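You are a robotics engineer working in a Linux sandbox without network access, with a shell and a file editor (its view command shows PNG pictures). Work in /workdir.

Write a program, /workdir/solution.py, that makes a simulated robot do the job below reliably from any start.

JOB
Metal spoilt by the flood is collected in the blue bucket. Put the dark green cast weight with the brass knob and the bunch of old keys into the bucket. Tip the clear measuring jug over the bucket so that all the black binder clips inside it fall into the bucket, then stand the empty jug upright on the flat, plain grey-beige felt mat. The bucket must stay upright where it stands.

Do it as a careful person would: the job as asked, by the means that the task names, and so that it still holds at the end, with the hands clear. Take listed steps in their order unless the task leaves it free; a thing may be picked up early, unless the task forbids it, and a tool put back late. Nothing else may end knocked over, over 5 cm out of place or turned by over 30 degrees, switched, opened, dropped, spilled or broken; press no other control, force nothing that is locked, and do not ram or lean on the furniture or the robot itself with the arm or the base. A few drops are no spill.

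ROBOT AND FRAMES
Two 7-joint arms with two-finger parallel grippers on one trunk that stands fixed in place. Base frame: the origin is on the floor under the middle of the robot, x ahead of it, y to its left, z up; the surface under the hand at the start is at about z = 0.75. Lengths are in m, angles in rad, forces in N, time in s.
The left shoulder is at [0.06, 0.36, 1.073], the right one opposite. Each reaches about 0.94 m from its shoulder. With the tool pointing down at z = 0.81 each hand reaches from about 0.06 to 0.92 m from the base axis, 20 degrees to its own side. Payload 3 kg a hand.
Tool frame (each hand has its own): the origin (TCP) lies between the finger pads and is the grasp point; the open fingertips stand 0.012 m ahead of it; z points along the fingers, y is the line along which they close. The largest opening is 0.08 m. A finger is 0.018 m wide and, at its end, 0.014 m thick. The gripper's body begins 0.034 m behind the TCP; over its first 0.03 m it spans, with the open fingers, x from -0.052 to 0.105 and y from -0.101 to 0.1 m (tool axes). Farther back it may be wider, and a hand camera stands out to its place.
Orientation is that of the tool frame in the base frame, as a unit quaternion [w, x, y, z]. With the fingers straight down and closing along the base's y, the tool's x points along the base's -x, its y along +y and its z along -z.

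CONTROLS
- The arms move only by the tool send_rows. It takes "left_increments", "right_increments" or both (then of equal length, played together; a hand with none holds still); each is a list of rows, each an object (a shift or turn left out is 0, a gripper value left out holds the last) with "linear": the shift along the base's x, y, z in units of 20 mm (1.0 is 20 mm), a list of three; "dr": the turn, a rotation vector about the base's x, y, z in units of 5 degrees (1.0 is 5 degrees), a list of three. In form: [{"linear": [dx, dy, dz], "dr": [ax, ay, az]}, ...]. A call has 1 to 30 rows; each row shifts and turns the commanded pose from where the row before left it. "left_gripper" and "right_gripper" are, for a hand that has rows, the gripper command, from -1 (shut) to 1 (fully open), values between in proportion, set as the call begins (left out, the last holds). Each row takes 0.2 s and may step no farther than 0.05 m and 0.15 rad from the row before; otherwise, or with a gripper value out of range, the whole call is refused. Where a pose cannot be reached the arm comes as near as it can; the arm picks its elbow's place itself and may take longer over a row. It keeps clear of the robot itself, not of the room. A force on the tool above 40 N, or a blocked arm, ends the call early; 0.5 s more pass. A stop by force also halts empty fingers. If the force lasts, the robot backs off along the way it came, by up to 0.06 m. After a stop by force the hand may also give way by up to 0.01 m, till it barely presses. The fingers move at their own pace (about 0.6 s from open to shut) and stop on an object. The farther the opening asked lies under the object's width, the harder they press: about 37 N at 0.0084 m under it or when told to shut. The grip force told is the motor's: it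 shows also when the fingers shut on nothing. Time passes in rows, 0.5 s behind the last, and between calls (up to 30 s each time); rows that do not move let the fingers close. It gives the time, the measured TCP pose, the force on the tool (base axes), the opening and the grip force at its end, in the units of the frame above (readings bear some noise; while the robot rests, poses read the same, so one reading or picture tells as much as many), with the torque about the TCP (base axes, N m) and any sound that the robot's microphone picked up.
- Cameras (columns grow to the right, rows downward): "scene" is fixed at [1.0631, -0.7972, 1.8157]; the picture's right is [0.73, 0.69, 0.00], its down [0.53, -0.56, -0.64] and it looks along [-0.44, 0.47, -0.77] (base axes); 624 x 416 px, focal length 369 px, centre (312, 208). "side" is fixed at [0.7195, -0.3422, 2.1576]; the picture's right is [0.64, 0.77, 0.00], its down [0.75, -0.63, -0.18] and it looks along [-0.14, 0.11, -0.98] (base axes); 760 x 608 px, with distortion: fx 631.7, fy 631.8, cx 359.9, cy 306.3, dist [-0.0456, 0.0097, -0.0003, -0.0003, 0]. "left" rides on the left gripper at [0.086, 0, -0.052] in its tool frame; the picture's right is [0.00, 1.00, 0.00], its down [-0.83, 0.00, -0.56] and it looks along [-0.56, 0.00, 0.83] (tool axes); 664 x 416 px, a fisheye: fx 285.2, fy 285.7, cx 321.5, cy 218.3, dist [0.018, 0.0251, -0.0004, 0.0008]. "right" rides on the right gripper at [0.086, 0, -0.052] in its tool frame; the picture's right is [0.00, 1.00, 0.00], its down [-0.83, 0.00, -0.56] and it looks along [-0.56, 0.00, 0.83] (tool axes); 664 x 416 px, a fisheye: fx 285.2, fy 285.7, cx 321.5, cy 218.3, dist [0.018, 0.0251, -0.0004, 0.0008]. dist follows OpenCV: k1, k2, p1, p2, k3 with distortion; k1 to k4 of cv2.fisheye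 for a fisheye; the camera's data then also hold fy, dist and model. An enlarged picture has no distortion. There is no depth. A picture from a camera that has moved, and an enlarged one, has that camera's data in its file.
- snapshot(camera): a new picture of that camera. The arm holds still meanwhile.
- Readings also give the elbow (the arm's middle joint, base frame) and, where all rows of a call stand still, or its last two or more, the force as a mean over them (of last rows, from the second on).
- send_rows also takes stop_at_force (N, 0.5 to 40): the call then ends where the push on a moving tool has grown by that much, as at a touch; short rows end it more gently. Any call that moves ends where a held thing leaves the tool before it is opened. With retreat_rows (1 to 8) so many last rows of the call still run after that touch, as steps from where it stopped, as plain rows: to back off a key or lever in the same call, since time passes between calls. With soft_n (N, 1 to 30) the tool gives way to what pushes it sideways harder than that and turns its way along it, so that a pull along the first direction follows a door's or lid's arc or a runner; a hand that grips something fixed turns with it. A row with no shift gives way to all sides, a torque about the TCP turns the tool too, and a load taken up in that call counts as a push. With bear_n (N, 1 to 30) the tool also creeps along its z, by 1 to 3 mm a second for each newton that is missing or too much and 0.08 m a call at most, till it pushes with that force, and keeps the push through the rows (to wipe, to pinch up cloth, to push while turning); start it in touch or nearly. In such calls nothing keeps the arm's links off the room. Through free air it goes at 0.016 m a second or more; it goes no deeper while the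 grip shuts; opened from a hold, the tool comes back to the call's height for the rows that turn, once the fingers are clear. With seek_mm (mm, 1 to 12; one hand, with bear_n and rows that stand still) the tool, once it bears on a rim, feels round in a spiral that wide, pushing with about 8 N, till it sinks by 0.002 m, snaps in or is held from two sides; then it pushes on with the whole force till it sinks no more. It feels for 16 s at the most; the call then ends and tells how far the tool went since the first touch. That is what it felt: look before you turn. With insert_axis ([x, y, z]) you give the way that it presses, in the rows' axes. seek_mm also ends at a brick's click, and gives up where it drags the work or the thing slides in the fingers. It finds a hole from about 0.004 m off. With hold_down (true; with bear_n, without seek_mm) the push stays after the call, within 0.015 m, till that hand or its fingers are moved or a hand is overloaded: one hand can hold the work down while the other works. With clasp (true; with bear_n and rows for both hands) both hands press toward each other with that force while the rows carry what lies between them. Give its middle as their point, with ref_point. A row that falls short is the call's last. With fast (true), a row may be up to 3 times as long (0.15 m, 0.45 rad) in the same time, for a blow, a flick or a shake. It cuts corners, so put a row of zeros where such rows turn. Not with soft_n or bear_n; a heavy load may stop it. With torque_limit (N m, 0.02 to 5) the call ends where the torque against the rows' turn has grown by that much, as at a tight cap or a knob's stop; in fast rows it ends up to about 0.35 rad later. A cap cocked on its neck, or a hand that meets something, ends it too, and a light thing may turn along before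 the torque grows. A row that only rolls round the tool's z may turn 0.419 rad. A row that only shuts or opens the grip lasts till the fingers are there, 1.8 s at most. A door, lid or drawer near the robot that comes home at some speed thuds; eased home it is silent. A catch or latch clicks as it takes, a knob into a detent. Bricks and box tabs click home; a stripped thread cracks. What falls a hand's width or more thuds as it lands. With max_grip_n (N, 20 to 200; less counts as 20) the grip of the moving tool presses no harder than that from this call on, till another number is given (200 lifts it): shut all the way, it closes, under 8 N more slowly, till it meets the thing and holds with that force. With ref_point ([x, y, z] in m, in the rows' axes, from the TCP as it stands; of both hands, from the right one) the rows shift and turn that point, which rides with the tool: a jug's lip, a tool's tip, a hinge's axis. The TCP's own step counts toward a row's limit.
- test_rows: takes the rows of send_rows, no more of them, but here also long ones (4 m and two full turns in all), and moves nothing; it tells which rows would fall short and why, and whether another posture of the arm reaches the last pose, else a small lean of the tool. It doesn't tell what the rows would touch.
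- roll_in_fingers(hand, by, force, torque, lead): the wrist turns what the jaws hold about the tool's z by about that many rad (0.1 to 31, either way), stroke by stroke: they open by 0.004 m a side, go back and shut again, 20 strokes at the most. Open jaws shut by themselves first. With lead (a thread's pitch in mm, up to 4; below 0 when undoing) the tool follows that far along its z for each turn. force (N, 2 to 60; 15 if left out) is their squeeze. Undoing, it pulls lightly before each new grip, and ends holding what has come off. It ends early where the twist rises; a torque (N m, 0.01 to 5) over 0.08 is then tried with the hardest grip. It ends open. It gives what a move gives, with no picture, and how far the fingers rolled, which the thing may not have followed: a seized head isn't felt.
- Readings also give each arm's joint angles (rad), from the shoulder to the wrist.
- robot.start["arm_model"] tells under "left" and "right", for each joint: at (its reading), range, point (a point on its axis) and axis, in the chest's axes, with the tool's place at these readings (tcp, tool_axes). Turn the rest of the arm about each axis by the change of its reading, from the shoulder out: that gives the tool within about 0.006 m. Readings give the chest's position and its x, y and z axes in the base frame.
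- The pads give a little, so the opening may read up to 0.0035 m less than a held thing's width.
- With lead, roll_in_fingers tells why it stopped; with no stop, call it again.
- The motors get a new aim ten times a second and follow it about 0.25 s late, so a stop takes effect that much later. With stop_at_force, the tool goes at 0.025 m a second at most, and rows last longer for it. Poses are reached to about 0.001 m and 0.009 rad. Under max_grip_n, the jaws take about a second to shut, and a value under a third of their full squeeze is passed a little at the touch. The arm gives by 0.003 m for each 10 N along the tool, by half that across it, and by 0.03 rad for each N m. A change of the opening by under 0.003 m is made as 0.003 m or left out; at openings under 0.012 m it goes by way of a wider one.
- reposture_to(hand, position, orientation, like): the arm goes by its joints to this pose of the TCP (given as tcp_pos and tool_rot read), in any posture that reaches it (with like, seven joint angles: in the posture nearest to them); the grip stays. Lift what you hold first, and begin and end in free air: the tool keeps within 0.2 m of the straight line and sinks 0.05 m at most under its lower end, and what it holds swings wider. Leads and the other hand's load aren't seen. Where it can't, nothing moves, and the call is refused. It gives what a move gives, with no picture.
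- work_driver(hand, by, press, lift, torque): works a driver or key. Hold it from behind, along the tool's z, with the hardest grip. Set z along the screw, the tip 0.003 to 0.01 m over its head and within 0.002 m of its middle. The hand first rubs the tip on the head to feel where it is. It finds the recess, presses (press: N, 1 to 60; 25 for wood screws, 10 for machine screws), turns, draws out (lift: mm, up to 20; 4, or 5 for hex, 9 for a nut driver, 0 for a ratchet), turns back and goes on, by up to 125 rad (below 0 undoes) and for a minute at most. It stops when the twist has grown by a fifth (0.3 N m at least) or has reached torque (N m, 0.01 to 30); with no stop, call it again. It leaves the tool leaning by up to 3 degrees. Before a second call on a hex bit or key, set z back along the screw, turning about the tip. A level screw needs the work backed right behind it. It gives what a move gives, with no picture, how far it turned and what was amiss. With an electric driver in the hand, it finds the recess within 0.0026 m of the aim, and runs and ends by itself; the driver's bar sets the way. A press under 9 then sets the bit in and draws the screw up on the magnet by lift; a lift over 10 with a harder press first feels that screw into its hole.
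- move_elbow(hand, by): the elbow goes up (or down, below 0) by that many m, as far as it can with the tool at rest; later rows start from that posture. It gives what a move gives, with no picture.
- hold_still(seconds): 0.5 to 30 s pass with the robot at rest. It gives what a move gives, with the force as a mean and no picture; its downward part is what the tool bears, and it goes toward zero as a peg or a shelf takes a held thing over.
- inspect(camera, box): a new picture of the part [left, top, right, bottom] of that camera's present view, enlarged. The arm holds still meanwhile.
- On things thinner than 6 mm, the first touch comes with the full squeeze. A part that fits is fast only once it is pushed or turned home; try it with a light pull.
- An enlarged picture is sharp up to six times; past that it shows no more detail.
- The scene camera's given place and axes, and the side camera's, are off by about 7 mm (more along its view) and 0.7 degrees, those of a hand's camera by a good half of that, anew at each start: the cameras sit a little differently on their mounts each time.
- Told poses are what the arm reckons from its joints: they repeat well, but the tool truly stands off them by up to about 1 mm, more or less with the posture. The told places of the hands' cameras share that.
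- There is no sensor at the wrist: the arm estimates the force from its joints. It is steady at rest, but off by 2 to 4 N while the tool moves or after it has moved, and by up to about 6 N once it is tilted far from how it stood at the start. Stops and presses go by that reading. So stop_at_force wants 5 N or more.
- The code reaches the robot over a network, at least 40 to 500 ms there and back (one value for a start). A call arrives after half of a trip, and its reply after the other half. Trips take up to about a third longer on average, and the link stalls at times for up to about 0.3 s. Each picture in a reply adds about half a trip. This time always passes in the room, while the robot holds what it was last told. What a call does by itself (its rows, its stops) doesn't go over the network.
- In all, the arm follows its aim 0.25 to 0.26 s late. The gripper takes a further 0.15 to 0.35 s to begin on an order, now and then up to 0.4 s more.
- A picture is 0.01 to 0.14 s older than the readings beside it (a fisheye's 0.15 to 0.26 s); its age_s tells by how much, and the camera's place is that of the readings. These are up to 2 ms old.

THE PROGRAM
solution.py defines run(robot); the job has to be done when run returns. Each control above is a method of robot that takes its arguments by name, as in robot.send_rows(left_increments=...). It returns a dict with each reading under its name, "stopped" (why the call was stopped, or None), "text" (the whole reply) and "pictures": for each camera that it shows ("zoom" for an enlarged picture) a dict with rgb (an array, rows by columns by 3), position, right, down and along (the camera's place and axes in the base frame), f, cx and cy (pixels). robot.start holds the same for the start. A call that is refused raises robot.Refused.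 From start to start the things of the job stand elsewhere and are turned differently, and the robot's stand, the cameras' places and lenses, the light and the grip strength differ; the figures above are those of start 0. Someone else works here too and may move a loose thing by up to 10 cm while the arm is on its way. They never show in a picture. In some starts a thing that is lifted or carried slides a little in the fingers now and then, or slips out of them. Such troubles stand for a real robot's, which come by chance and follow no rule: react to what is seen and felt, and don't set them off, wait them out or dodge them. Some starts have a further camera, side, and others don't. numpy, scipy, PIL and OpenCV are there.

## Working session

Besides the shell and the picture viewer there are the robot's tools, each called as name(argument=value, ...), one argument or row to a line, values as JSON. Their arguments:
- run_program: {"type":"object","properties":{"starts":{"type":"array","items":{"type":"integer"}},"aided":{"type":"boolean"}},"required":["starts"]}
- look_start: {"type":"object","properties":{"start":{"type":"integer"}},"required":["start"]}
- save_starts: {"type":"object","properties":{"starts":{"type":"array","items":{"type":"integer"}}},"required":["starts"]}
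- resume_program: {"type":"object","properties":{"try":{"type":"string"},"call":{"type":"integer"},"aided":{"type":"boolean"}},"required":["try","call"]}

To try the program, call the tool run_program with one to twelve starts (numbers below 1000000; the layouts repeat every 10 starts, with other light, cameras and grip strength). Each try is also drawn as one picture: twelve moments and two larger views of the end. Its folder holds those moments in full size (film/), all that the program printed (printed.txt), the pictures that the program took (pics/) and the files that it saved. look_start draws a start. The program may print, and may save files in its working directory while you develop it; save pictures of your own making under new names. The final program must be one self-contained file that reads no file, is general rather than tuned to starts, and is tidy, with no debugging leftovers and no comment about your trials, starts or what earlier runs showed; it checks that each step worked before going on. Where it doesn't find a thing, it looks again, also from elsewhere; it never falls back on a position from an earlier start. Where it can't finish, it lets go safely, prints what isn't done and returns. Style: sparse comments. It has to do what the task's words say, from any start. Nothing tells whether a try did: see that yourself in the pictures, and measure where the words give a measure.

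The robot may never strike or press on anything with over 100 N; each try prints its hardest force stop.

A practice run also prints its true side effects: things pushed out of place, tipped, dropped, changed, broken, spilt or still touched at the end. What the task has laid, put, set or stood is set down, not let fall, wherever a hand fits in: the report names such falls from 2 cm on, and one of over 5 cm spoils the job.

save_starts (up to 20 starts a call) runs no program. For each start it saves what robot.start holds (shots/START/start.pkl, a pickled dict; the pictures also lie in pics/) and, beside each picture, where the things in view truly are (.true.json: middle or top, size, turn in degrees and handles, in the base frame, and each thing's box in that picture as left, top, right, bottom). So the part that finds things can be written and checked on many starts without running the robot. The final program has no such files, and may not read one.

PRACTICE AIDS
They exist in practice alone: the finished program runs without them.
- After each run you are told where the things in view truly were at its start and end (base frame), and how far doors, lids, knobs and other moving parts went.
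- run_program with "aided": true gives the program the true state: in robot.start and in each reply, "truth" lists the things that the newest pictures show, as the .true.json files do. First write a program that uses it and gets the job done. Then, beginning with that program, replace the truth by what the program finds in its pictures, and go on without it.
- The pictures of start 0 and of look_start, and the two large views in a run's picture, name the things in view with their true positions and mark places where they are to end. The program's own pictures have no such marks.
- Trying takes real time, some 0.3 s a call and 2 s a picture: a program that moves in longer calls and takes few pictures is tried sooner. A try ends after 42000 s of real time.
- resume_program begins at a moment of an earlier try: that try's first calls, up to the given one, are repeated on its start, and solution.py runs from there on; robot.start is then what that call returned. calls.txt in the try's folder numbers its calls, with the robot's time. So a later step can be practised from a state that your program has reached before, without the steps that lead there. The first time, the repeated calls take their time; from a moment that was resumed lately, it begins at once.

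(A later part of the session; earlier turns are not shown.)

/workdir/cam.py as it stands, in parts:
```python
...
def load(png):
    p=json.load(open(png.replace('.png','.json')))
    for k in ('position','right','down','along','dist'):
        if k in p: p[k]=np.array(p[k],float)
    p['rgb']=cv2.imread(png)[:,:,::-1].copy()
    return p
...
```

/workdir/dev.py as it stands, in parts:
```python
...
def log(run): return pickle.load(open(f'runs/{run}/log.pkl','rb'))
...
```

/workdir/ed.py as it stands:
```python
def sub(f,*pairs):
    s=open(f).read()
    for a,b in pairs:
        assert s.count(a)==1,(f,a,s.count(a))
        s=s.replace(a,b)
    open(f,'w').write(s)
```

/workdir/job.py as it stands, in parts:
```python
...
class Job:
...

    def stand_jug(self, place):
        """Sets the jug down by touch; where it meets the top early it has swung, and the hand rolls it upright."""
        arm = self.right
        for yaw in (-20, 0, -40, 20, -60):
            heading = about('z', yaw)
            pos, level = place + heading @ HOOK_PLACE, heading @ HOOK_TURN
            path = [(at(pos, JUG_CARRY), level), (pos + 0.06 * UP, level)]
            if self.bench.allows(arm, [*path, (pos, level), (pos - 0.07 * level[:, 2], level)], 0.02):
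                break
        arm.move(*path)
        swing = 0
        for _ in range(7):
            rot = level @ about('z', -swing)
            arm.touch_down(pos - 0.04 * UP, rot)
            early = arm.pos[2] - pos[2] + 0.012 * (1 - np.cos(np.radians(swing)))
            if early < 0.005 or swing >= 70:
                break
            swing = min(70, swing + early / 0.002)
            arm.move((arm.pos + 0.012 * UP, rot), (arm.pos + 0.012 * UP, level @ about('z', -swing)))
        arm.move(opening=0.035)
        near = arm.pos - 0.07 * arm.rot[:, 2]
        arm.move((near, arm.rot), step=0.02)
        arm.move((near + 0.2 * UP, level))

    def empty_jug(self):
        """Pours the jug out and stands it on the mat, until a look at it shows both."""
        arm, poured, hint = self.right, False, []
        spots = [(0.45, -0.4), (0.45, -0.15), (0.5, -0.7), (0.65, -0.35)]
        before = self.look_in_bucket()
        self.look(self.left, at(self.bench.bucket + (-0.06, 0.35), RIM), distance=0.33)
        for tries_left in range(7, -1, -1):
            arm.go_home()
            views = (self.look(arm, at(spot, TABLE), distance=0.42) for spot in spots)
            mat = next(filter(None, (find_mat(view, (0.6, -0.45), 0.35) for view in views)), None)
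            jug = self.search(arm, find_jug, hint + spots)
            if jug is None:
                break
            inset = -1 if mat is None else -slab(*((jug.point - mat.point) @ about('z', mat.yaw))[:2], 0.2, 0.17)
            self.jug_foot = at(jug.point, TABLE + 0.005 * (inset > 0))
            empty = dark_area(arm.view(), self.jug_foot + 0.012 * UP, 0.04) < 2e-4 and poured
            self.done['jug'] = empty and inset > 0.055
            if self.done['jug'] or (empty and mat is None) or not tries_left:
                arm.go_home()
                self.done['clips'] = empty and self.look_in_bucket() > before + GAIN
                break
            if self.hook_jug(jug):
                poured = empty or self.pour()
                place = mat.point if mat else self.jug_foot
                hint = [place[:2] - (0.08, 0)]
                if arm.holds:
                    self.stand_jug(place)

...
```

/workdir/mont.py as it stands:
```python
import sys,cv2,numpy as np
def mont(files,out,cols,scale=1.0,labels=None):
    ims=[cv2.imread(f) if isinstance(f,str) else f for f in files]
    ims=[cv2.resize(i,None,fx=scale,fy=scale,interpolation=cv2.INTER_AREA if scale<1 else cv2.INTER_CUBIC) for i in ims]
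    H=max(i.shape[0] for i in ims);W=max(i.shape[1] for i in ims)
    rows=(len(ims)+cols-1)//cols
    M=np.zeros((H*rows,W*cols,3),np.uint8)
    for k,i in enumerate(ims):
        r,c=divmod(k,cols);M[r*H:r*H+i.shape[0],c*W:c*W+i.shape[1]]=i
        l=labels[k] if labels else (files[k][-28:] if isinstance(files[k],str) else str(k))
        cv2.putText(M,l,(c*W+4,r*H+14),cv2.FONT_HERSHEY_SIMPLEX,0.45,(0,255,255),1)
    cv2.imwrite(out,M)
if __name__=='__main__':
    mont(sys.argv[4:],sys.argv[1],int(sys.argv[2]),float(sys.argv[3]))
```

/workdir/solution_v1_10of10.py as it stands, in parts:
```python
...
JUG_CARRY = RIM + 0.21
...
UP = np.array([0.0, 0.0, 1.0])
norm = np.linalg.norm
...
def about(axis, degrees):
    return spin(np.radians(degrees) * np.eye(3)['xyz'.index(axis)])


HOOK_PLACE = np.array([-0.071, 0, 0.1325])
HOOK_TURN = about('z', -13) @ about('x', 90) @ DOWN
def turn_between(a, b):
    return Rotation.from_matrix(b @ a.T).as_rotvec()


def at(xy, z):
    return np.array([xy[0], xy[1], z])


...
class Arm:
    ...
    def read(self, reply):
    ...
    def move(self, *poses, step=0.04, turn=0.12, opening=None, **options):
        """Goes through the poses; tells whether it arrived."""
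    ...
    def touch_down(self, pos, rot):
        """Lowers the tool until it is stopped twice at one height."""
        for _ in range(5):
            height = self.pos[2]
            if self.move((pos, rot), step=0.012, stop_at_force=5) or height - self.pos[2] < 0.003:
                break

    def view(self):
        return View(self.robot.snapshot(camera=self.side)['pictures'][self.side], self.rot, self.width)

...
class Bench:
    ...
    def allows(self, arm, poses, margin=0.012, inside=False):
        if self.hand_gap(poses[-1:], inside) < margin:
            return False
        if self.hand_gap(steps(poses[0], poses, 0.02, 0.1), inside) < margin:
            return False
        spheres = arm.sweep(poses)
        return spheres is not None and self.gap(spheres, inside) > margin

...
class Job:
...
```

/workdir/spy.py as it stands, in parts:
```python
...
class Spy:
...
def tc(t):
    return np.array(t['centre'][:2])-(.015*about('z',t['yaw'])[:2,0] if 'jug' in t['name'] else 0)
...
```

View /workdir/runs/022_start108/film.png

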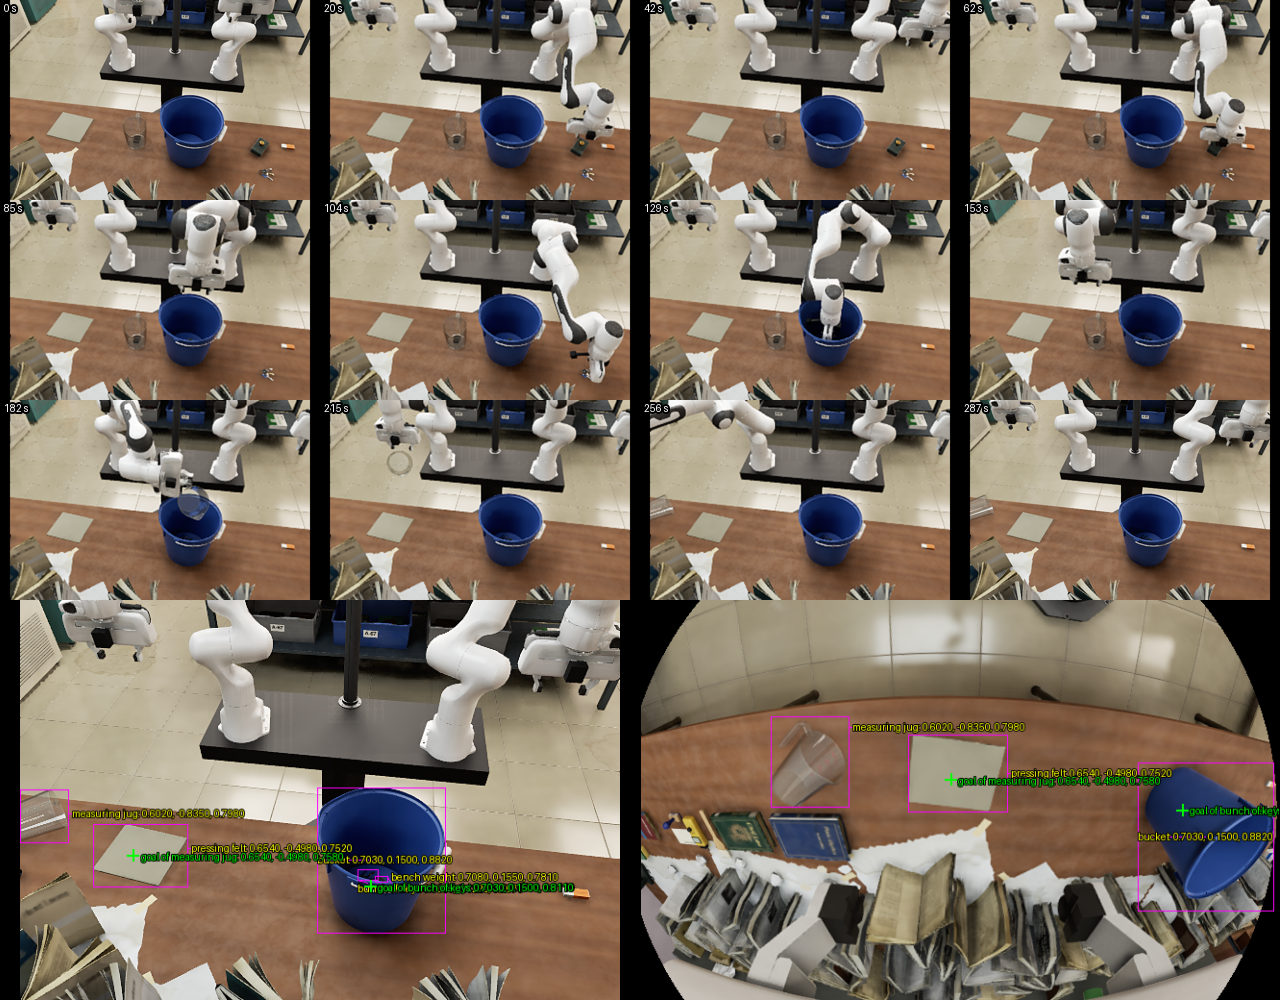

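```bash
cd /workdir && ls runs/022_start108/film; sed -n 108,140p runs/022_start108/calls.txt | tr '\n' ';'; echo; grep -h -E "hook_jug|stand_jug|short right.*row's line" runs/01[5-7]_*/events.txt runs/020_*/events.txt | cut -c1-75 | awk '/hook_jug/{printf "\n%s %s | ",$3,$4} /short/{printf "%s ", $7} /stand_jug/{printf " tilt %s",$3}'
```

```text
00_0s.png
01_20s.png
02_42s.png
03_62s.png
04_85s.png
05_104s.png
06_129s.png
07_153s.png
08_182s.png
09_215s.png
10_256s.png
11_287s.png
108 175.7 s send_rows;109 181.7 s send_rows;110 186.9 s send_rows;111 188.2 s send_rows;112 189.2 s send_rows;113 190.7 s send_rows;114 192.8 s send_rows;115 193.8 s send_rows;116 195.2 s send_rows;117 197.8 s send_rows;118 198.8 s send_rows;119 199.7 s send_rows;120 201.4 s send_rows;121 202.3 s send_rows;122 203.3 s send_rows;123 204.9 s send_rows;124 205.8 s send_rows;125 206.8 s send_rows;126 208.2 s send_rows;127 210.3 s send_rows;128 213.9 s send_rows;129 215.4 s send_rows;130 215.4 s snapshot;131 217.6 s send_rows;132 217.7 s snapshot;133 221.4 s send_rows;134 221.4 s snapshot;135 223.6 s send_rows;136 225.2 s send_rows;137 225.2 s snapshot;138 229.0 s send_rows;139 229.1 s snapshot;140 233.0 s send_rows;

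(True, 0.0097) | 0.8879]  tilt 0
(True, 0.0136) | 0.9408] 0.9238] 0.8925] 0.8872]  tilt 0
(True, 0.0095) | 0.8881]  tilt 0
(True, 0.0095) | 0.8876]  tilt 0
(True, 0.0097) | 0.8884]  tilt 0
(True, 0.0099) | 0.8879]  tilt 0
(True, 0.0096) | 0.8874]  tilt 0
(True, 0.0095) | 0.8875]  tilt 0
(True, 0.0097) | 0.8872]  tilt 0
(True, 0.0097) | 0.8883]  tilt 0
(True, 0.0101) | 0.8892] 0.889  tilt 0
(True, 0.0097) | 0.8887] 0.8887]  tilt 0
(True, 0.0095) | 0.8893] 0.8892]  tilt 0
(True, 0.0096) | 0.8875] 0.8875]  tilt 0
(True, 0.0099) | 0.8875] 0.8875]  tilt 0
(True, 0.0097) | 0.8878] 0.8878]  tilt 0
(True, 0.0099) | 0.8877] 0.8877]  tilt 0
(True, 0.0098) | 0.8881] 0.8881]  tilt 0
(True, 0.0097) | 0.8888] 0.8888]  tilt 0
(True, 0.0096) | 0.8877] 0.8876]  tilt 0# notes (dev only)
```

```bash
cd /workdir && cat dev.py | head -40; python3 - <<'E'
import pickle,cv2,numpy as np
L=pickle.load(open('runs/022_start108/log.pkl','rb'))
for n in (42,43,44,45,46,47):
    print(n,L[n]['t'],[ (t['centre'],t['yaw'],t['tilt']) for t in L[n]['truth'] if 'jug' in t['name']])
ims=[cv2.cvtColor(np.asarray(L[n]['pic']['rgb']),cv2.COLOR_RGB2BGR) for n in (42,43,44)]
f=cv2.imread('runs/022_start108/film/08_182s.png'); print(f.shape)
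f=cv2.resize(f[60:320,180:595],(664,416),interpolation=cv2.INTER_CUBIC)
cv2.imwrite('m1.png',np.vstack([np.hstack(ims[:2]),np.hstack([f,ims[2]])]))
E
```

```text
import pickle,glob,time,types
import numpy as np
np.set_printoptions(precision=3,suppress=True,linewidth=170)
exec(open('core.py').read()+open('vis.py').read()+open('find.py').read())
from mont import mont
def start(s): return pickle.load(open(f'shots/{s%20 if s%20<20 else s%10}/start.pkl','rb'))
def log(run): return pickle.load(open(f'runs/{run}/log.pkl','rb'))
def T(l,name):
    x=[t for t in l['truth'] if t['name']==name]; return x[0] if x else None
def fake(s): return types.SimpleNamespace(start=start(s))
def bgr(im): return np.clip(im,0,255).astype(np.uint8)[:,:,::-1].copy() if im.ndim==3 else cv2.cvtColor(np.clip(im,0,255).astype(np.uint8),cv2.COLOR_GRAY2BGR)
def allviews(thing,pat='runs/0[1-9]*_start*/log.pkl',lo=14):
    """(tag, view, truth, calls) for logged pictures"""
    for f in sorted(glob.glob(pat)):
        if int(f[5:8])<lo: continue
        for n,l in enumerate(pickle.load(open(f,'rb'))):
            t=T(l,thing)
            if t: yield '%s#%d'%(f[5:-8],n),View(l['pic'],l['rot'],l.get('width',.08)),t,l.get('calls',[])
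exec(open('job.py').read())
LAY={0:(.608,.004),1:(.694,.121),2:(.537,.092),3:(.714,.178),4:(.657,.15),5:(.668,-.078),6:(.599,-.026),7:(.632,.029),8:(.711,.157),9:(.606,.137)}
def kmove(arm,*poses,**k):
    joints=arm.joints; low,high=arm.limits[0]+.02,arm.limits[1]-.02; low[3]=.5
    for pos,rot in steps((arm.pos,arm.rot),poses,.03,.12):
        for _ in range(15):
            tip,tool,points,axes=arm.chain(joints); error=np.r_[pos-tip,.3*turn_between(tool,rot)]
            if norm(error)<.001: break
            lever=np.r_[np.cross(axes,tip-points).T,.3*axes.T]
            joints=np.clip(joints+lever.T@np.linalg.solve(lever@lever.T+2e-4*np.eye(6),error),low,high)
    arm.joints=joints
    if poses: arm.pos,arm.rot=poses[-1]
    return True
def offline(s):
    Arm.move=kmove; Arm.view=lambda a:None
    j=Job(fake(s)); j.bench.bucket=np.array(LAY[s%10]); return j
42 159.1 [([0.685, -0.112, 0.822], 180.0, 0)]
43 166.7 [([0.709, 0.145, 1.134], -148.0, 46)]
44 215.4 [([0.474, -0.44, 1.087], -157.0, 59)]
45 217.6 [([0.475, -0.193, 1.087], -160.0, 59)]
46 221.4 [([0.523, -0.737, 1.086], -156.0, 58)]
47 225.2 [([0.612, -0.549, 1.091], 178.0, 53)]
(400, 640, 3)
```

View /workdir/m1.png

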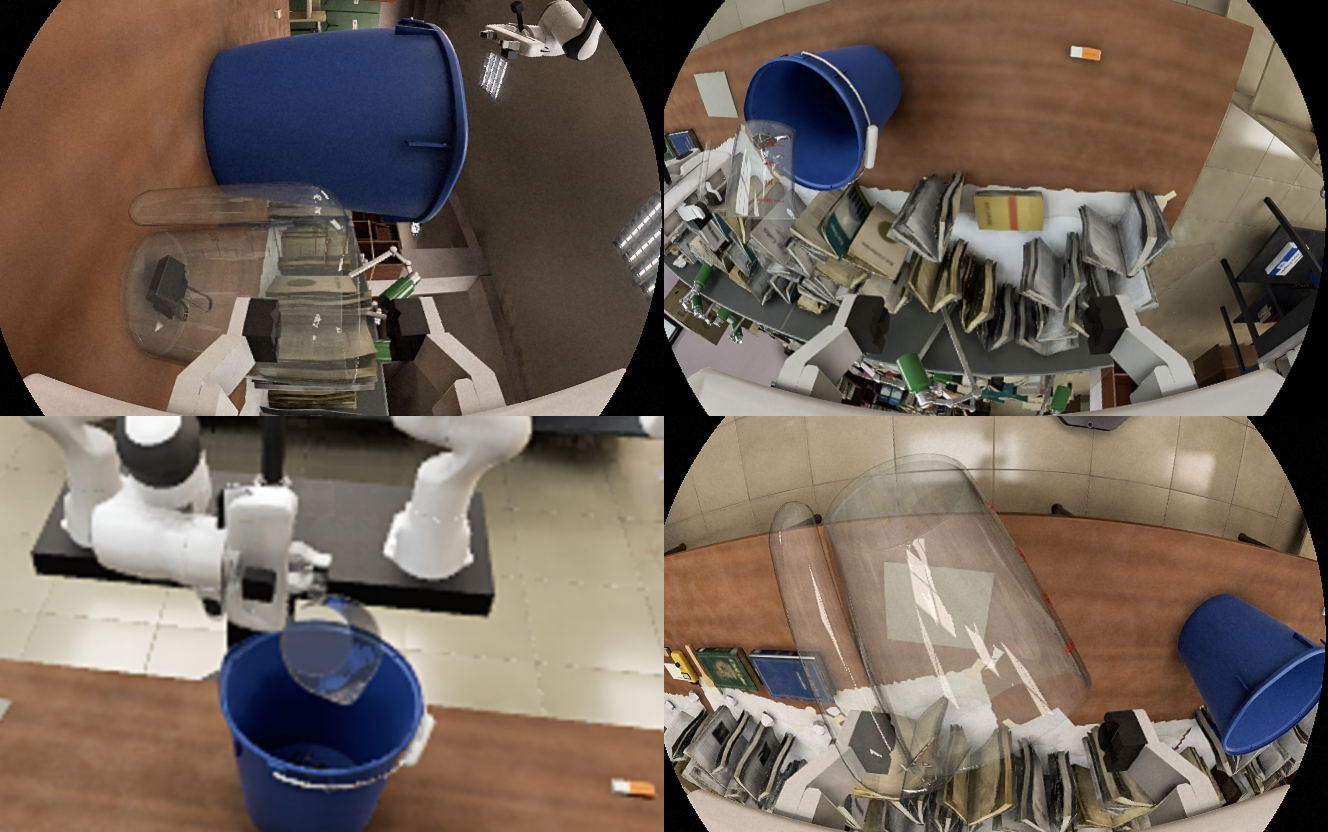

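```bash
cd /workdir
cat build.sh; cat > exp_rel.py <<'E'

def jt(tag,job):
    a=job.right; t=ST['truth']['measuring jug']; 
    axis=tc(t); d=a.pos[:2]-axis; h=about('z',t['yaw'])[:2,:2]
    print('%-8s tcp %s w %.4f | jug %s yaw %.0f tilt %s | tcp in jug (out,side) %s z %.4f'%(tag,a.pos,a.width,t['centre'],t['yaw'],t['tilt'],(d@h).round(4),a.pos[2]-.755))
def run(robot):
    job=Job(Spy(robot)); job.bench.bucket=np.array([.702,.15]); a=job.right
    place=np.array([.649,-.492,.755]); heading=about('z',-20)
    pos, level = place + heading @ HOOK_PLACE, heading @ HOOK_TURN
    a.move((at(pos, JUG_CARRY), level), (pos + 0.06 * UP, level)); a.view(); jt('above',job)
    swing=0
    for _ in range(7):
        rot = level @ about('z', -swing)
        a.touch_down(pos - 0.04 * UP, rot); a.view(); jt('touch%d'%swing,job)
        early = a.pos[2] - pos[2] + 0.012 * (1 - np.cos(np.radians(swing)))
        if early < 0.005 or swing >= 70: break
        swing = min(70, swing + early / 0.002)
        a.move((a.pos + 0.012 * UP, rot), (a.pos + 0.012 * UP, level @ about('z', -swing))); jt('rolled',job)
    for w in (.018,.024,.03,.035):
        a.move(opening=w); a.view(); jt('open',job)
    for i in range(7):
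        a.move((a.pos-.01*a.rot[:,2],a.rot)); jt('back',job)
    a.view()
E
./build.sh dev exp_rel.py
```

```text
#!/bin/bash
cd /workdir; cat core.py vis.py find.py job.py > solution.py
[ "$1" = dev ] && cat spy.py $2 >> solution.py
python3 -c "import solution" && wc -l solution.py
876 solution.py
```

resume_program(
  try="022_start108",
  call=109,
  aided=true,
)

```text
start 108: the program ran to its end; ended at 214 s after 33 calls; force stops 0; side effects: none; picture: runs/023_start108/film.png
truly, at the start (base frame, m): bench weight middle [0.648, 0.522, 0.777], turned -33.0 degrees; bucket middle [0.711, 0.157, 0.882], turned 159.0 degrees; bunch of keys middle [0.789, 0.537, 0.753], turned 85.0 degrees; measuring jug middle [0.685, -0.112, 0.822], turned 180.0 degrees; binder clip middle [0.717, -0.112, 0.762], turned -90.0 degrees; binder clip middle [0.694, -0.112, 0.778], turned -90.0 degrees; pressing felt middle [0.654, -0.498, 0.752], turned 82.0 degrees
truly, at the end (base frame, m): bench weight middle [0.708, 0.155, 0.781], turned -39.0 degrees; bucket middle [0.703, 0.15, 0.882], turned 160.0 degrees; bunch of keys middle [0.66, 0.122, 0.767], turned 127.0 degrees; measuring jug middle [0.651, -0.497, 0.827], turned 170.0 degrees; binder clip middle [0.78, 0.144, 0.756], turned -11.0 degrees; binder clip middle [0.717, 0.216, 0.779], turned -10.0 degrees; pressing felt middle [0.654, -0.498, 0.752], turned 82.0 degrees
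truly, parts that move: bucket handle turns from 93 (shut) to -93 (open) degrees: 93 at the start, 93 to 93 on the way, 93 at the end
0.463, 0.85] yaw -176 tilt 46 | tcp in jug (out,side) [0.029  0.0039] z 0.1865
rolled   tcp [ 0.5817 -0.4679  0.9533] w 0.0120 | jug [0.629, -0.484, 0.875] yaw 174 tilt 21 | tcp in jug (out,side) [ 0.0637 -0.0111] z 0.1983
touch27  tcp [ 0.5817 -0.4678  0.9222] w 0.0120 | jug [0.63, -0.485, 0.845] yaw 174 tilt 21 | tcp in jug (out,side) [ 0.0648 -0.0121] z 0.1672
rolled   tcp [ 0.5821 -0.4676  0.9341] w 0.0120 | jug [0.647, -0.496, 0.874] yaw 173 tilt 12 | tcp in jug (out,side) [ 0.0829 -0.0203] z 0.1791
touch45  tcp [ 0.5819 -0.4681  0.8957] w 0.0120 | jug [0.648, -0.496, 0.837] yaw 173 tilt 12 | tcp in jug (out,side) [ 0.084  -0.0196] z 0.1407
rolled   tcp [ 0.582  -0.4679  0.9069] w 0.0120 | jug [0.652, -0.5, 0.855] yaw 172 tilt 13 | tcp in jug (out,side) [ 0.0888 -0.022 ] z 0.1519
touch50  tcp [ 0.5819 -0.4678  0.887 ] w 0.0120 | jug [0.653, -0.499, 0.836] yaw 173 tilt 13 | tcp in jug (out,side) [ 0.0894 -0.0223] z 0.1320
open     tcp [ 0.5819 -0.4679  0.8869] w 0.0180 | jug [0.652, -0.498, 0.83] yaw 169 tilt 2 | tcp in jug (out,side) [ 0.0896 -0.0162] z 0.1319
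open     tcp [ 0.5818 -0.468   0.8868] w 0.0240 | jug [0.651, -0.497, 0.828] yaw 169 tilt 1 | tcp in jug (out,side) [ 0.0885 -0.0153] z 0.1318
open     tcp [ 0.5818 -0.468   0.8868] w 0.0300 | jug [0.651, -0.497, 0.827] yaw 170 tilt 0 | tcp in jug (out,side) [ 0.0882 -0.0165] z 0.1318
open     tcp [ 0.5818 -0.468   0.8868] w 0.0352 | jug [0.651, -0.497, 0.827] yaw 170 tilt 0 | tcp in jug (out,side) [ 0.0882 -0.0165] z 0.1318
back     tcp [ 0.5769 -0.4763  0.887 ] w 0.0352 | jug [0.651, -0.497, 0.827] yaw 170 tilt 0 | tcp in jug (out,side) [ 0.0916 -0.0075] z 0.1320
back     tcp [ 0.5706 -0.4844  0.8868] w 0.0352 | jug [0.651, -0.497, 0.827] yaw 170 tilt 0 | tcp in jug (out,side) [0.0964 0.0016] z 0.1318
back     tcp [ 0.5656 -0.4928  0.8874] w 0.0352 | jug [0.651, -0.497, 0.827] yaw 170 tilt 0 | tcp in jug (out,side) [0.0998 0.0107] z 0.1324
back     tcp [ 0.56   -0.5008  0.8873] w 0.0352 | jug [0.651, -0.497, 0.827] yaw 170 tilt 0 | tcp in jug (out,side) [0.104  0.0195] z 0.1323
back     tcp [ 0.5551 -0.5099  0.8874] w 0.0352 | jug [0.651, -0.497, 0.827] yaw 170 tilt 0 | tcp in jug (out,side) [0.1072 0.0294] z 0.1324
back     tcp [ 0.549  -0.5187  0.8871] w 0.0352 | jug [0.651, -0.497, 0.827] yaw 170 tilt 0 | tcp in jug (out,side) [0.1117 0.0391] z 0.1321
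back     tcp [ 0.5431 -0.5266  0.8872] w 0.0352 | jug [0.651, -0.497, 0.827] yaw 170 tilt 0 | tcp in jug (out,side) [0.1161 0.0479] z 0.1322
```

```bash
cd /workdir && python3 - <<'E'
s=open('exp_rel.py').read()
head=s[:s.index('def run')]
open('exp_head.py','w').write(head)
open('exp_rel2.py','w').write(head+'''def run(robot):
    job=Job(Spy(robot)); job.bench.bucket=np.array([.702,.15]); a=job.right
    a.view(); jt('start',job)
    a.move(opening=.035); a.view(); jt('open',job)
    for i in range(4):
        a.move((a.pos-.02*a.rot[:,2],a.rot),step=.02); jt('back',job); a.view()
''')
E
./build.sh dev exp_rel2.py
```

```text
864 solution.py
```

resume_program(
  try="022_start108",
  call=124,
  aided=true,
)

```text
start 108: the program ran to its end; ended at 211 s after 11 calls; force stops 0; side effects: none; picture: runs/024_start108/film.png
truly, at the start (base frame, m): bench weight middle [0.648, 0.522, 0.777], turned -33.0 degrees; bucket middle [0.711, 0.157, 0.882], turned 159.0 degrees; bunch of keys middle [0.789, 0.537, 0.753], turned 85.0 degrees; measuring jug middle [0.685, -0.112, 0.822], turned 180.0 degrees; binder clip middle [0.717, -0.112, 0.762], turned -90.0 degrees; binder clip middle [0.694, -0.112, 0.778], turned -90.0 degrees; pressing felt middle [0.654, -0.498, 0.752], turned 82.0 degrees
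truly, at the end (base frame, m): bench weight middle [0.708, 0.155, 0.781], turned -39.0 degrees; bucket middle [0.703, 0.15, 0.882], turned 160.0 degrees; bunch of keys middle [0.66, 0.122, 0.767], turned 127.0 degrees; measuring jug middle [0.609, -0.507, 0.827], turned -150.0 degrees; binder clip middle [0.78, 0.144, 0.756], turned -11.0 degrees; binder clip middle [0.717, 0.216, 0.779], turned -10.0 degrees; pressing felt middle [0.654, -0.498, 0.752], turned 82.0 degrees
truly, parts that move: bucket handle turns from 93 (shut) to -93 (open) degrees: 93 at the start, 93 to 93 on the way, 93 at the end
start    tcp [ 0.5828 -0.4683  0.8836] w 0.0120 | jug [0.655, -0.501, 0.836] yaw 173 tilt 14 | tcp in jug (out,side) [ 0.0906 -0.0237] z 0.1286
open     tcp [ 0.5826 -0.4684  0.8835] w 0.0348 | jug [0.659, -0.504, 0.828] yaw 167 tilt 0 | tcp in jug (out,side) [ 0.0975 -0.0175] z 0.1285
back     tcp [ 0.5712 -0.4846  0.884 ] w 0.0348 | jug [0.651, -0.504, 0.827] yaw 177 tilt 0 | tcp in jug (out,side) [ 0.0957 -0.0152] z 0.1290
back     tcp [ 0.5606 -0.5013  0.8841] w 0.0348 | jug [0.641, -0.501, 0.828] yaw -168 tilt 0 | tcp in jug (out,side) [ 0.0937 -0.0164] z 0.1291
back     tcp [ 0.55   -0.5178  0.884 ] w 0.0348 | jug [0.625, -0.501, 0.827] yaw -157 tilt 0 | tcp in jug (out,side) [ 0.0906 -0.0138] z 0.1290
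back     tcp [ 0.5394 -0.5342  0.8846] w 0.0348 | jug [0.609, -0.507, 0.827] yaw -150 tilt 0 | tcp in jug (out,side) [ 0.0889 -0.0112] z 0.1296
```

```bash
cd /workdir && ls runs/024_start108/pics | head -30; python3 - <<'E'
import glob,cv2,numpy as np
fs=sorted(glob.glob('runs/024_start108/pics/*_right.png'))[-6:]
print(fs)
ims=[cv2.imread(f) for f in (fs[0],fs[1],fs[3],fs[5])]
cv2.imwrite('m1.png',np.vstack([np.hstack(ims[:2]),np.hstack(ims[2:])]))
E
```

```text
153_right.json
153_right.png
155_right.json
155_right.png
157_right.json
157_right.png
160_right.json
160_right.png
162_right.json
162_right.png
164_right.json
164_right.png
['runs/024_start108/pics/153_right.png', 'runs/024_start108/pics/155_right.png', 'runs/024_start108/pics/157_right.png', 'runs/024_start108/pics/160_right.png', 'runs/024_start108/pics/162_right.png', 'runs/024_start108/pics/164_right.png']
```

View /workdir/m1.png

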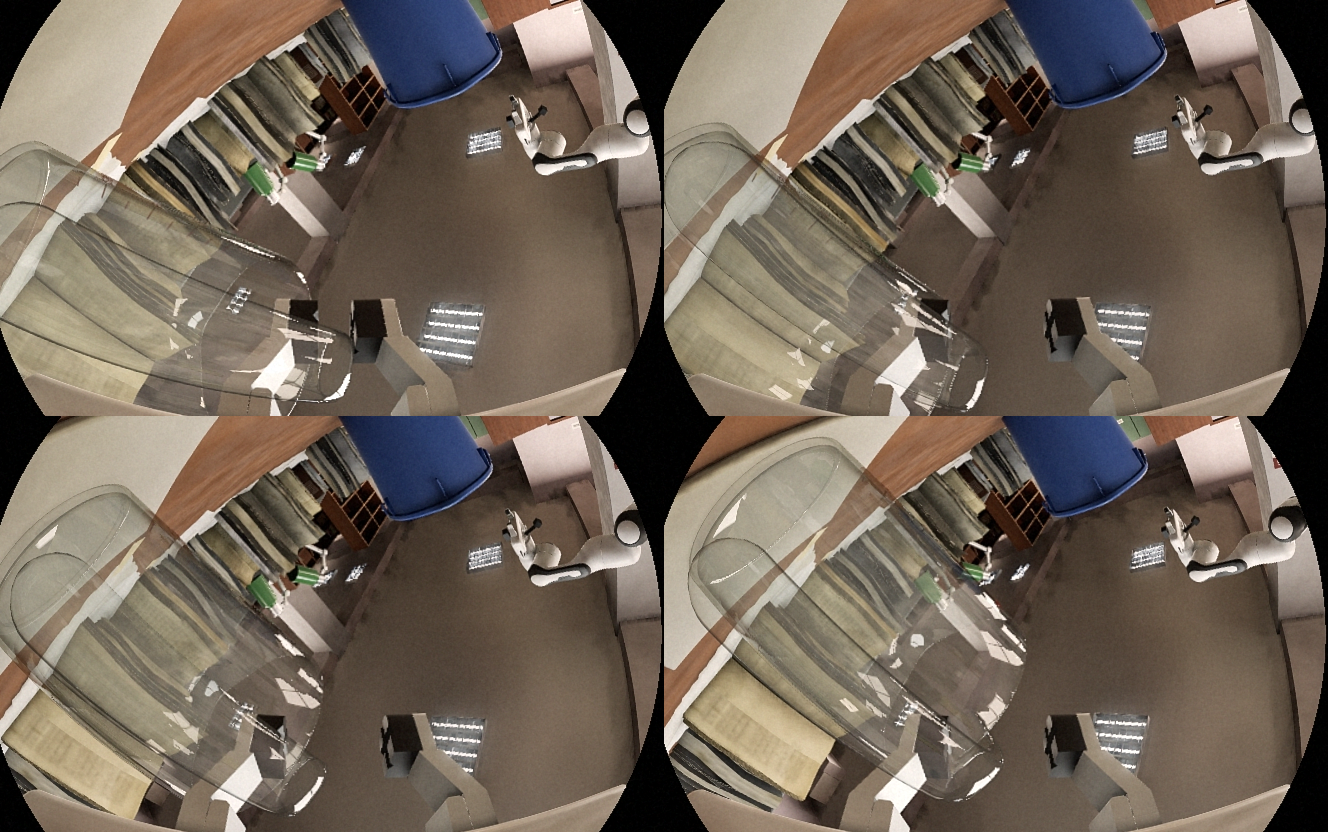

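```bash
cd /workdir && python3 - <<'E'
from ed import sub
s=open('job.py').read()
a=s.index('    def stand_jug'); b=s.index('    def empty_jug')
new='''    def stand_jug(self, place):
        arm = self.right
        for yaw in (-20, 0, -40, 20, -60):
            heading = about('z', yaw)
            pos, level = place + heading @ HOOK_PLACE, heading @ HOOK_TURN
            path = [(at(pos, JUG_CARRY), level), (pos + 0.06 * UP, level)]
            if self.bench.allows(arm, [*path, (pos, level), (pos - 0.08 * level[:, 2], level)], 0.02):
                break
        arm.move(path[0])
        for _ in range(3):
            arm.move(path[1])
            swing = self.lower_jug(pos, level)
            arm.move(opening=0.024)
            middle = at(arm.pos + 0.022 * np.sin(np.radians(swing)) * heading[:, 0], pos[2])
            arm.move((middle, level))
            arm.move(opening=0.035)
            arm.move((middle - 0.08 * level[:, 2], level), step=0.02)
            arm.move(opening=0)
            if not arm.holds:
                break
        arm.move((arm.pos + 0.2 * UP, level))

    def lower_jug(self, pos, level):
        """Sets the jug down by touch. If it touches early it has swung: the hand rolls it upright and tells how far."""
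        arm, swing = self.right, 0
        for _ in range(7):
            rot = level @ about('z', -swing)
            arm.touch_down(pos - 0.04 * UP, rot)
            early = arm.pos[2] - pos[2] + 0.012 * (1 - np.cos(np.radians(swing)))
            if early < 0.007 or swing >= 70:
                break
            swing = min(70, swing + early / 0.002)
            arm.move((arm.pos + 0.012 * UP, rot), (arm.pos + 0.012 * UP, level @ about('z', -swing)))
        return swing

'''
open('job.py','w').write(s[:a]+new+s[b:])
head=open('exp_head.py').read()
open('exp_rel2.py','w').write(head+'''def run(robot):
    job=Job(Spy(robot)); job.bench.bucket=np.array([.702,.15]); arm=a=job.right
    heading=about('z',-20); pos, level = np.array([.649,-.492,.755]) + heading @ HOOK_PLACE, heading @ HOOK_TURN
    swing=np.degrees(norm(turn_between(level,a.rot))); print(swing)
    a.view(); jt('start',job)
    arm.move(opening=0.024); jt('open',job)
    middle = at(arm.pos + 0.022 * np.sin(np.radians(swing)) * heading[:, 0], pos[2])
    arm.move((middle, level)); jt('level',job); a.view()
    arm.move(opening=0.035); jt('open',job); a.view()
    arm.move((middle - 0.08 * level[:, 2], level), step=0.02); jt('back',job)
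    arm.move(opening=0); jt('shut',job); print(a.holds)
''')
E
./build.sh dev exp_rel2.py; grep -n "hook_jug\|pour\|short right\|stand_jug" runs/015_start4/events.txt | cut -c1-120; cat runs/015_start4/calls.txt | tr '\n' ';' | tail -c 1300
```

```text
880 solution.py
53:  97 hook_jug (True, 0.0136) (cpu 0.1)
54:  97 plan_pour ((136.0), ([0.649, 0.137, 1.175]), ([ 0.41,  0.91, -0.  ])) (cpu 0.0)
58: 115 pour (True, 0.012) (cpu 0.1)
59: 122   short right [ 0.475  -0.4535  0.9408] for [ 0.475 -0.454  0.874] row's line, as far along as the tool got [-0.
60: 126   short right [ 0.4747 -0.4535  0.9238] for [ 0.475 -0.454  0.874] row's line, as far along as the tool got [-0.
61: 130   short right [ 0.475  -0.4532  0.8925] for [ 0.475 -0.454  0.874] row's line, as far along as the tool got [-0.
62: 133   short right [ 0.475  -0.4541  0.8872] for [ 0.475 -0.454  0.874] row's line, as far along as the tool got [-0.
63: 138 stand_jug 0 (cpu 0.1)
;33 47.8 s snapshot;34 48.2 s inspect;35 48.7 s snapshot;36 49.2 s inspect;37 52.9 s send_rows;38 53.1 s snapshot;39 56.5 s send_rows;40 58.3 s send_rows;41 59.4 s send_rows;42 60.3 s send_rows;43 62.6 s send_rows;44 64.4 s send_rows;45 65.9 s send_rows;46 66.8 s send_rows;47 68.9 s send_rows;48 69.1 s snapshot;49 69.4 s inspect;50 72.2 s send_rows;51 72.5 s snapshot;52 74.0 s send_rows;53 74.2 s snapshot;54 75.4 s send_rows;55 75.6 s snapshot;56 79.5 s send_rows;57 79.7 s snapshot;58 80.6 s inspect;59 84.6 s send_rows;60 84.8 s snapshot;61 85.7 s inspect;62 90.8 s send_rows;63 91.0 s snapshot;64 93.0 s send_rows;65 94.5 s send_rows;66 97.4 s send_rows;67 99.9 s send_rows;68 100.1 s snapshot;69 104.5 s send_rows;70 107.6 s send_rows;71 108.5 s send_rows;72 114.6 s send_rows;73 114.9 s snapshot;74 120.3 s send_rows;75 121.6 s send_rows;76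 123.3 s send_rows;77 125.7 s send_rows;78 127.2 s send_rows;79 130.1 s send_rows;80 131.2 s send_rows;81 132.9 s send_rows;82 134.2 s send_rows;83 135.8 s send_rows;84 138.2 s send_rows;85 141.7 s send_rows;86 141.9 s snapshot;87 143.3 s send_rows;88 143.5 s snapshot;89 147.4 s send_rows;90 147.6 s snapshot;91 148.6 s inspect;92 152.4 s send_rows;93 152.6 s snapshot;94 153.6 s inspect;95 154.6 s snapshot;96 156.4 s send_rows;97 158.7 s send_rows;
```

resume_program(
  try="022_start108",
  call=124,
  aided=true,
)

```text
start 108: the program ran to its end; ended at 213 s after 8 calls; force stops 0; side effects: none; picture: runs/025_start108/film.png
truly, at the start (base frame, m): bench weight middle [0.648, 0.522, 0.777], turned -33.0 degrees; bucket middle [0.711, 0.157, 0.882], turned 159.0 degrees; bunch of keys middle [0.789, 0.537, 0.753], turned 85.0 degrees; measuring jug middle [0.685, -0.112, 0.822], turned 180.0 degrees; binder clip middle [0.717, -0.112, 0.762], turned -90.0 degrees; binder clip middle [0.694, -0.112, 0.778], turned -90.0 degrees; pressing felt middle [0.654, -0.498, 0.752], turned 82.0 degrees
truly, at the end (base frame, m): bench weight middle [0.708, 0.155, 0.781], turned -39.0 degrees; bucket middle [0.703, 0.15, 0.882], turned 160.0 degrees; bunch of keys middle [0.66, 0.122, 0.767], turned 127.0 degrees; measuring jug middle [0.654, -0.502, 0.827], turned 163.0 degrees; binder clip middle [0.78, 0.144, 0.756], turned -11.0 degrees; binder clip middle [0.717, 0.216, 0.779], turned -10.0 degrees; pressing felt middle [0.654, -0.498, 0.752], turned 83.0 degrees; fanned book middle [0.954, -0.608, 0.865], turned -65.0 degrees
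53.53713375418903
start    tcp [ 0.5828 -0.4683  0.8836] w 0.0120 | jug [0.655, -0.501, 0.836] yaw 173 tilt 14 | tcp in jug (out,side) [ 0.0906 -0.0237] z 0.1286
open     tcp [ 0.5827 -0.4685  0.8835] w 0.0240 | jug [0.657, -0.504, 0.835] yaw 170 tilt 10 | tcp in jug (out,side) [ 0.0943 -0.0221] z 0.1285
level    tcp [ 0.5995 -0.4748  0.8884] w 0.0240 | jug [0.654, -0.502, 0.827] yaw 163 tilt 0 | tcp in jug (out,side) [ 0.0751 -0.0101] z 0.1334
open     tcp [ 0.5995 -0.4747  0.8883] w 0.0348 | jug [0.654, -0.502, 0.827] yaw 163 tilt 0 | tcp in jug (out,side) [ 0.0751 -0.0102] z 0.1333
back     tcp [ 0.555  -0.5416  0.8868] w 0.0348 | jug [0.654, -0.502, 0.827] yaw 163 tilt 0 | tcp in jug (out,side) [0.0981 0.0668] z 0.1318
shut     tcp [ 0.5561 -0.5414  0.8866] w 0.0000 | jug [0.654, -0.502, 0.827] yaw 163 tilt 0 | tcp in jug (out,side) [0.0971 0.0663] z 0.1316
False
```

```bash
cd /workdir && cat exp_head.py > exp_swing.py && cat >> exp_swing.py <<'E'
_hook=Job.hook_jug
def hook(s,jug):
    r=_hook(s,jug)
    if r:
        w=np.random.default_rng().choice([.014,.018,.022])
        s.right.move(opening=w); s.right.move(); s.right.move(opening=0); s.right.view(); jt('swung %.3f'%w,s)
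    return r
Job.hook_jug=hook
Job.collect=lambda s,*a: True
_lj=Job.lower_jug
def lj(s,*a):
    r=_lj(s,*a); s.right.view(); jt('down %.0f'%r,s); return r
Job.lower_jug=lj
E
./build.sh dev exp_swing.py
```

```text
882 solution.py
```

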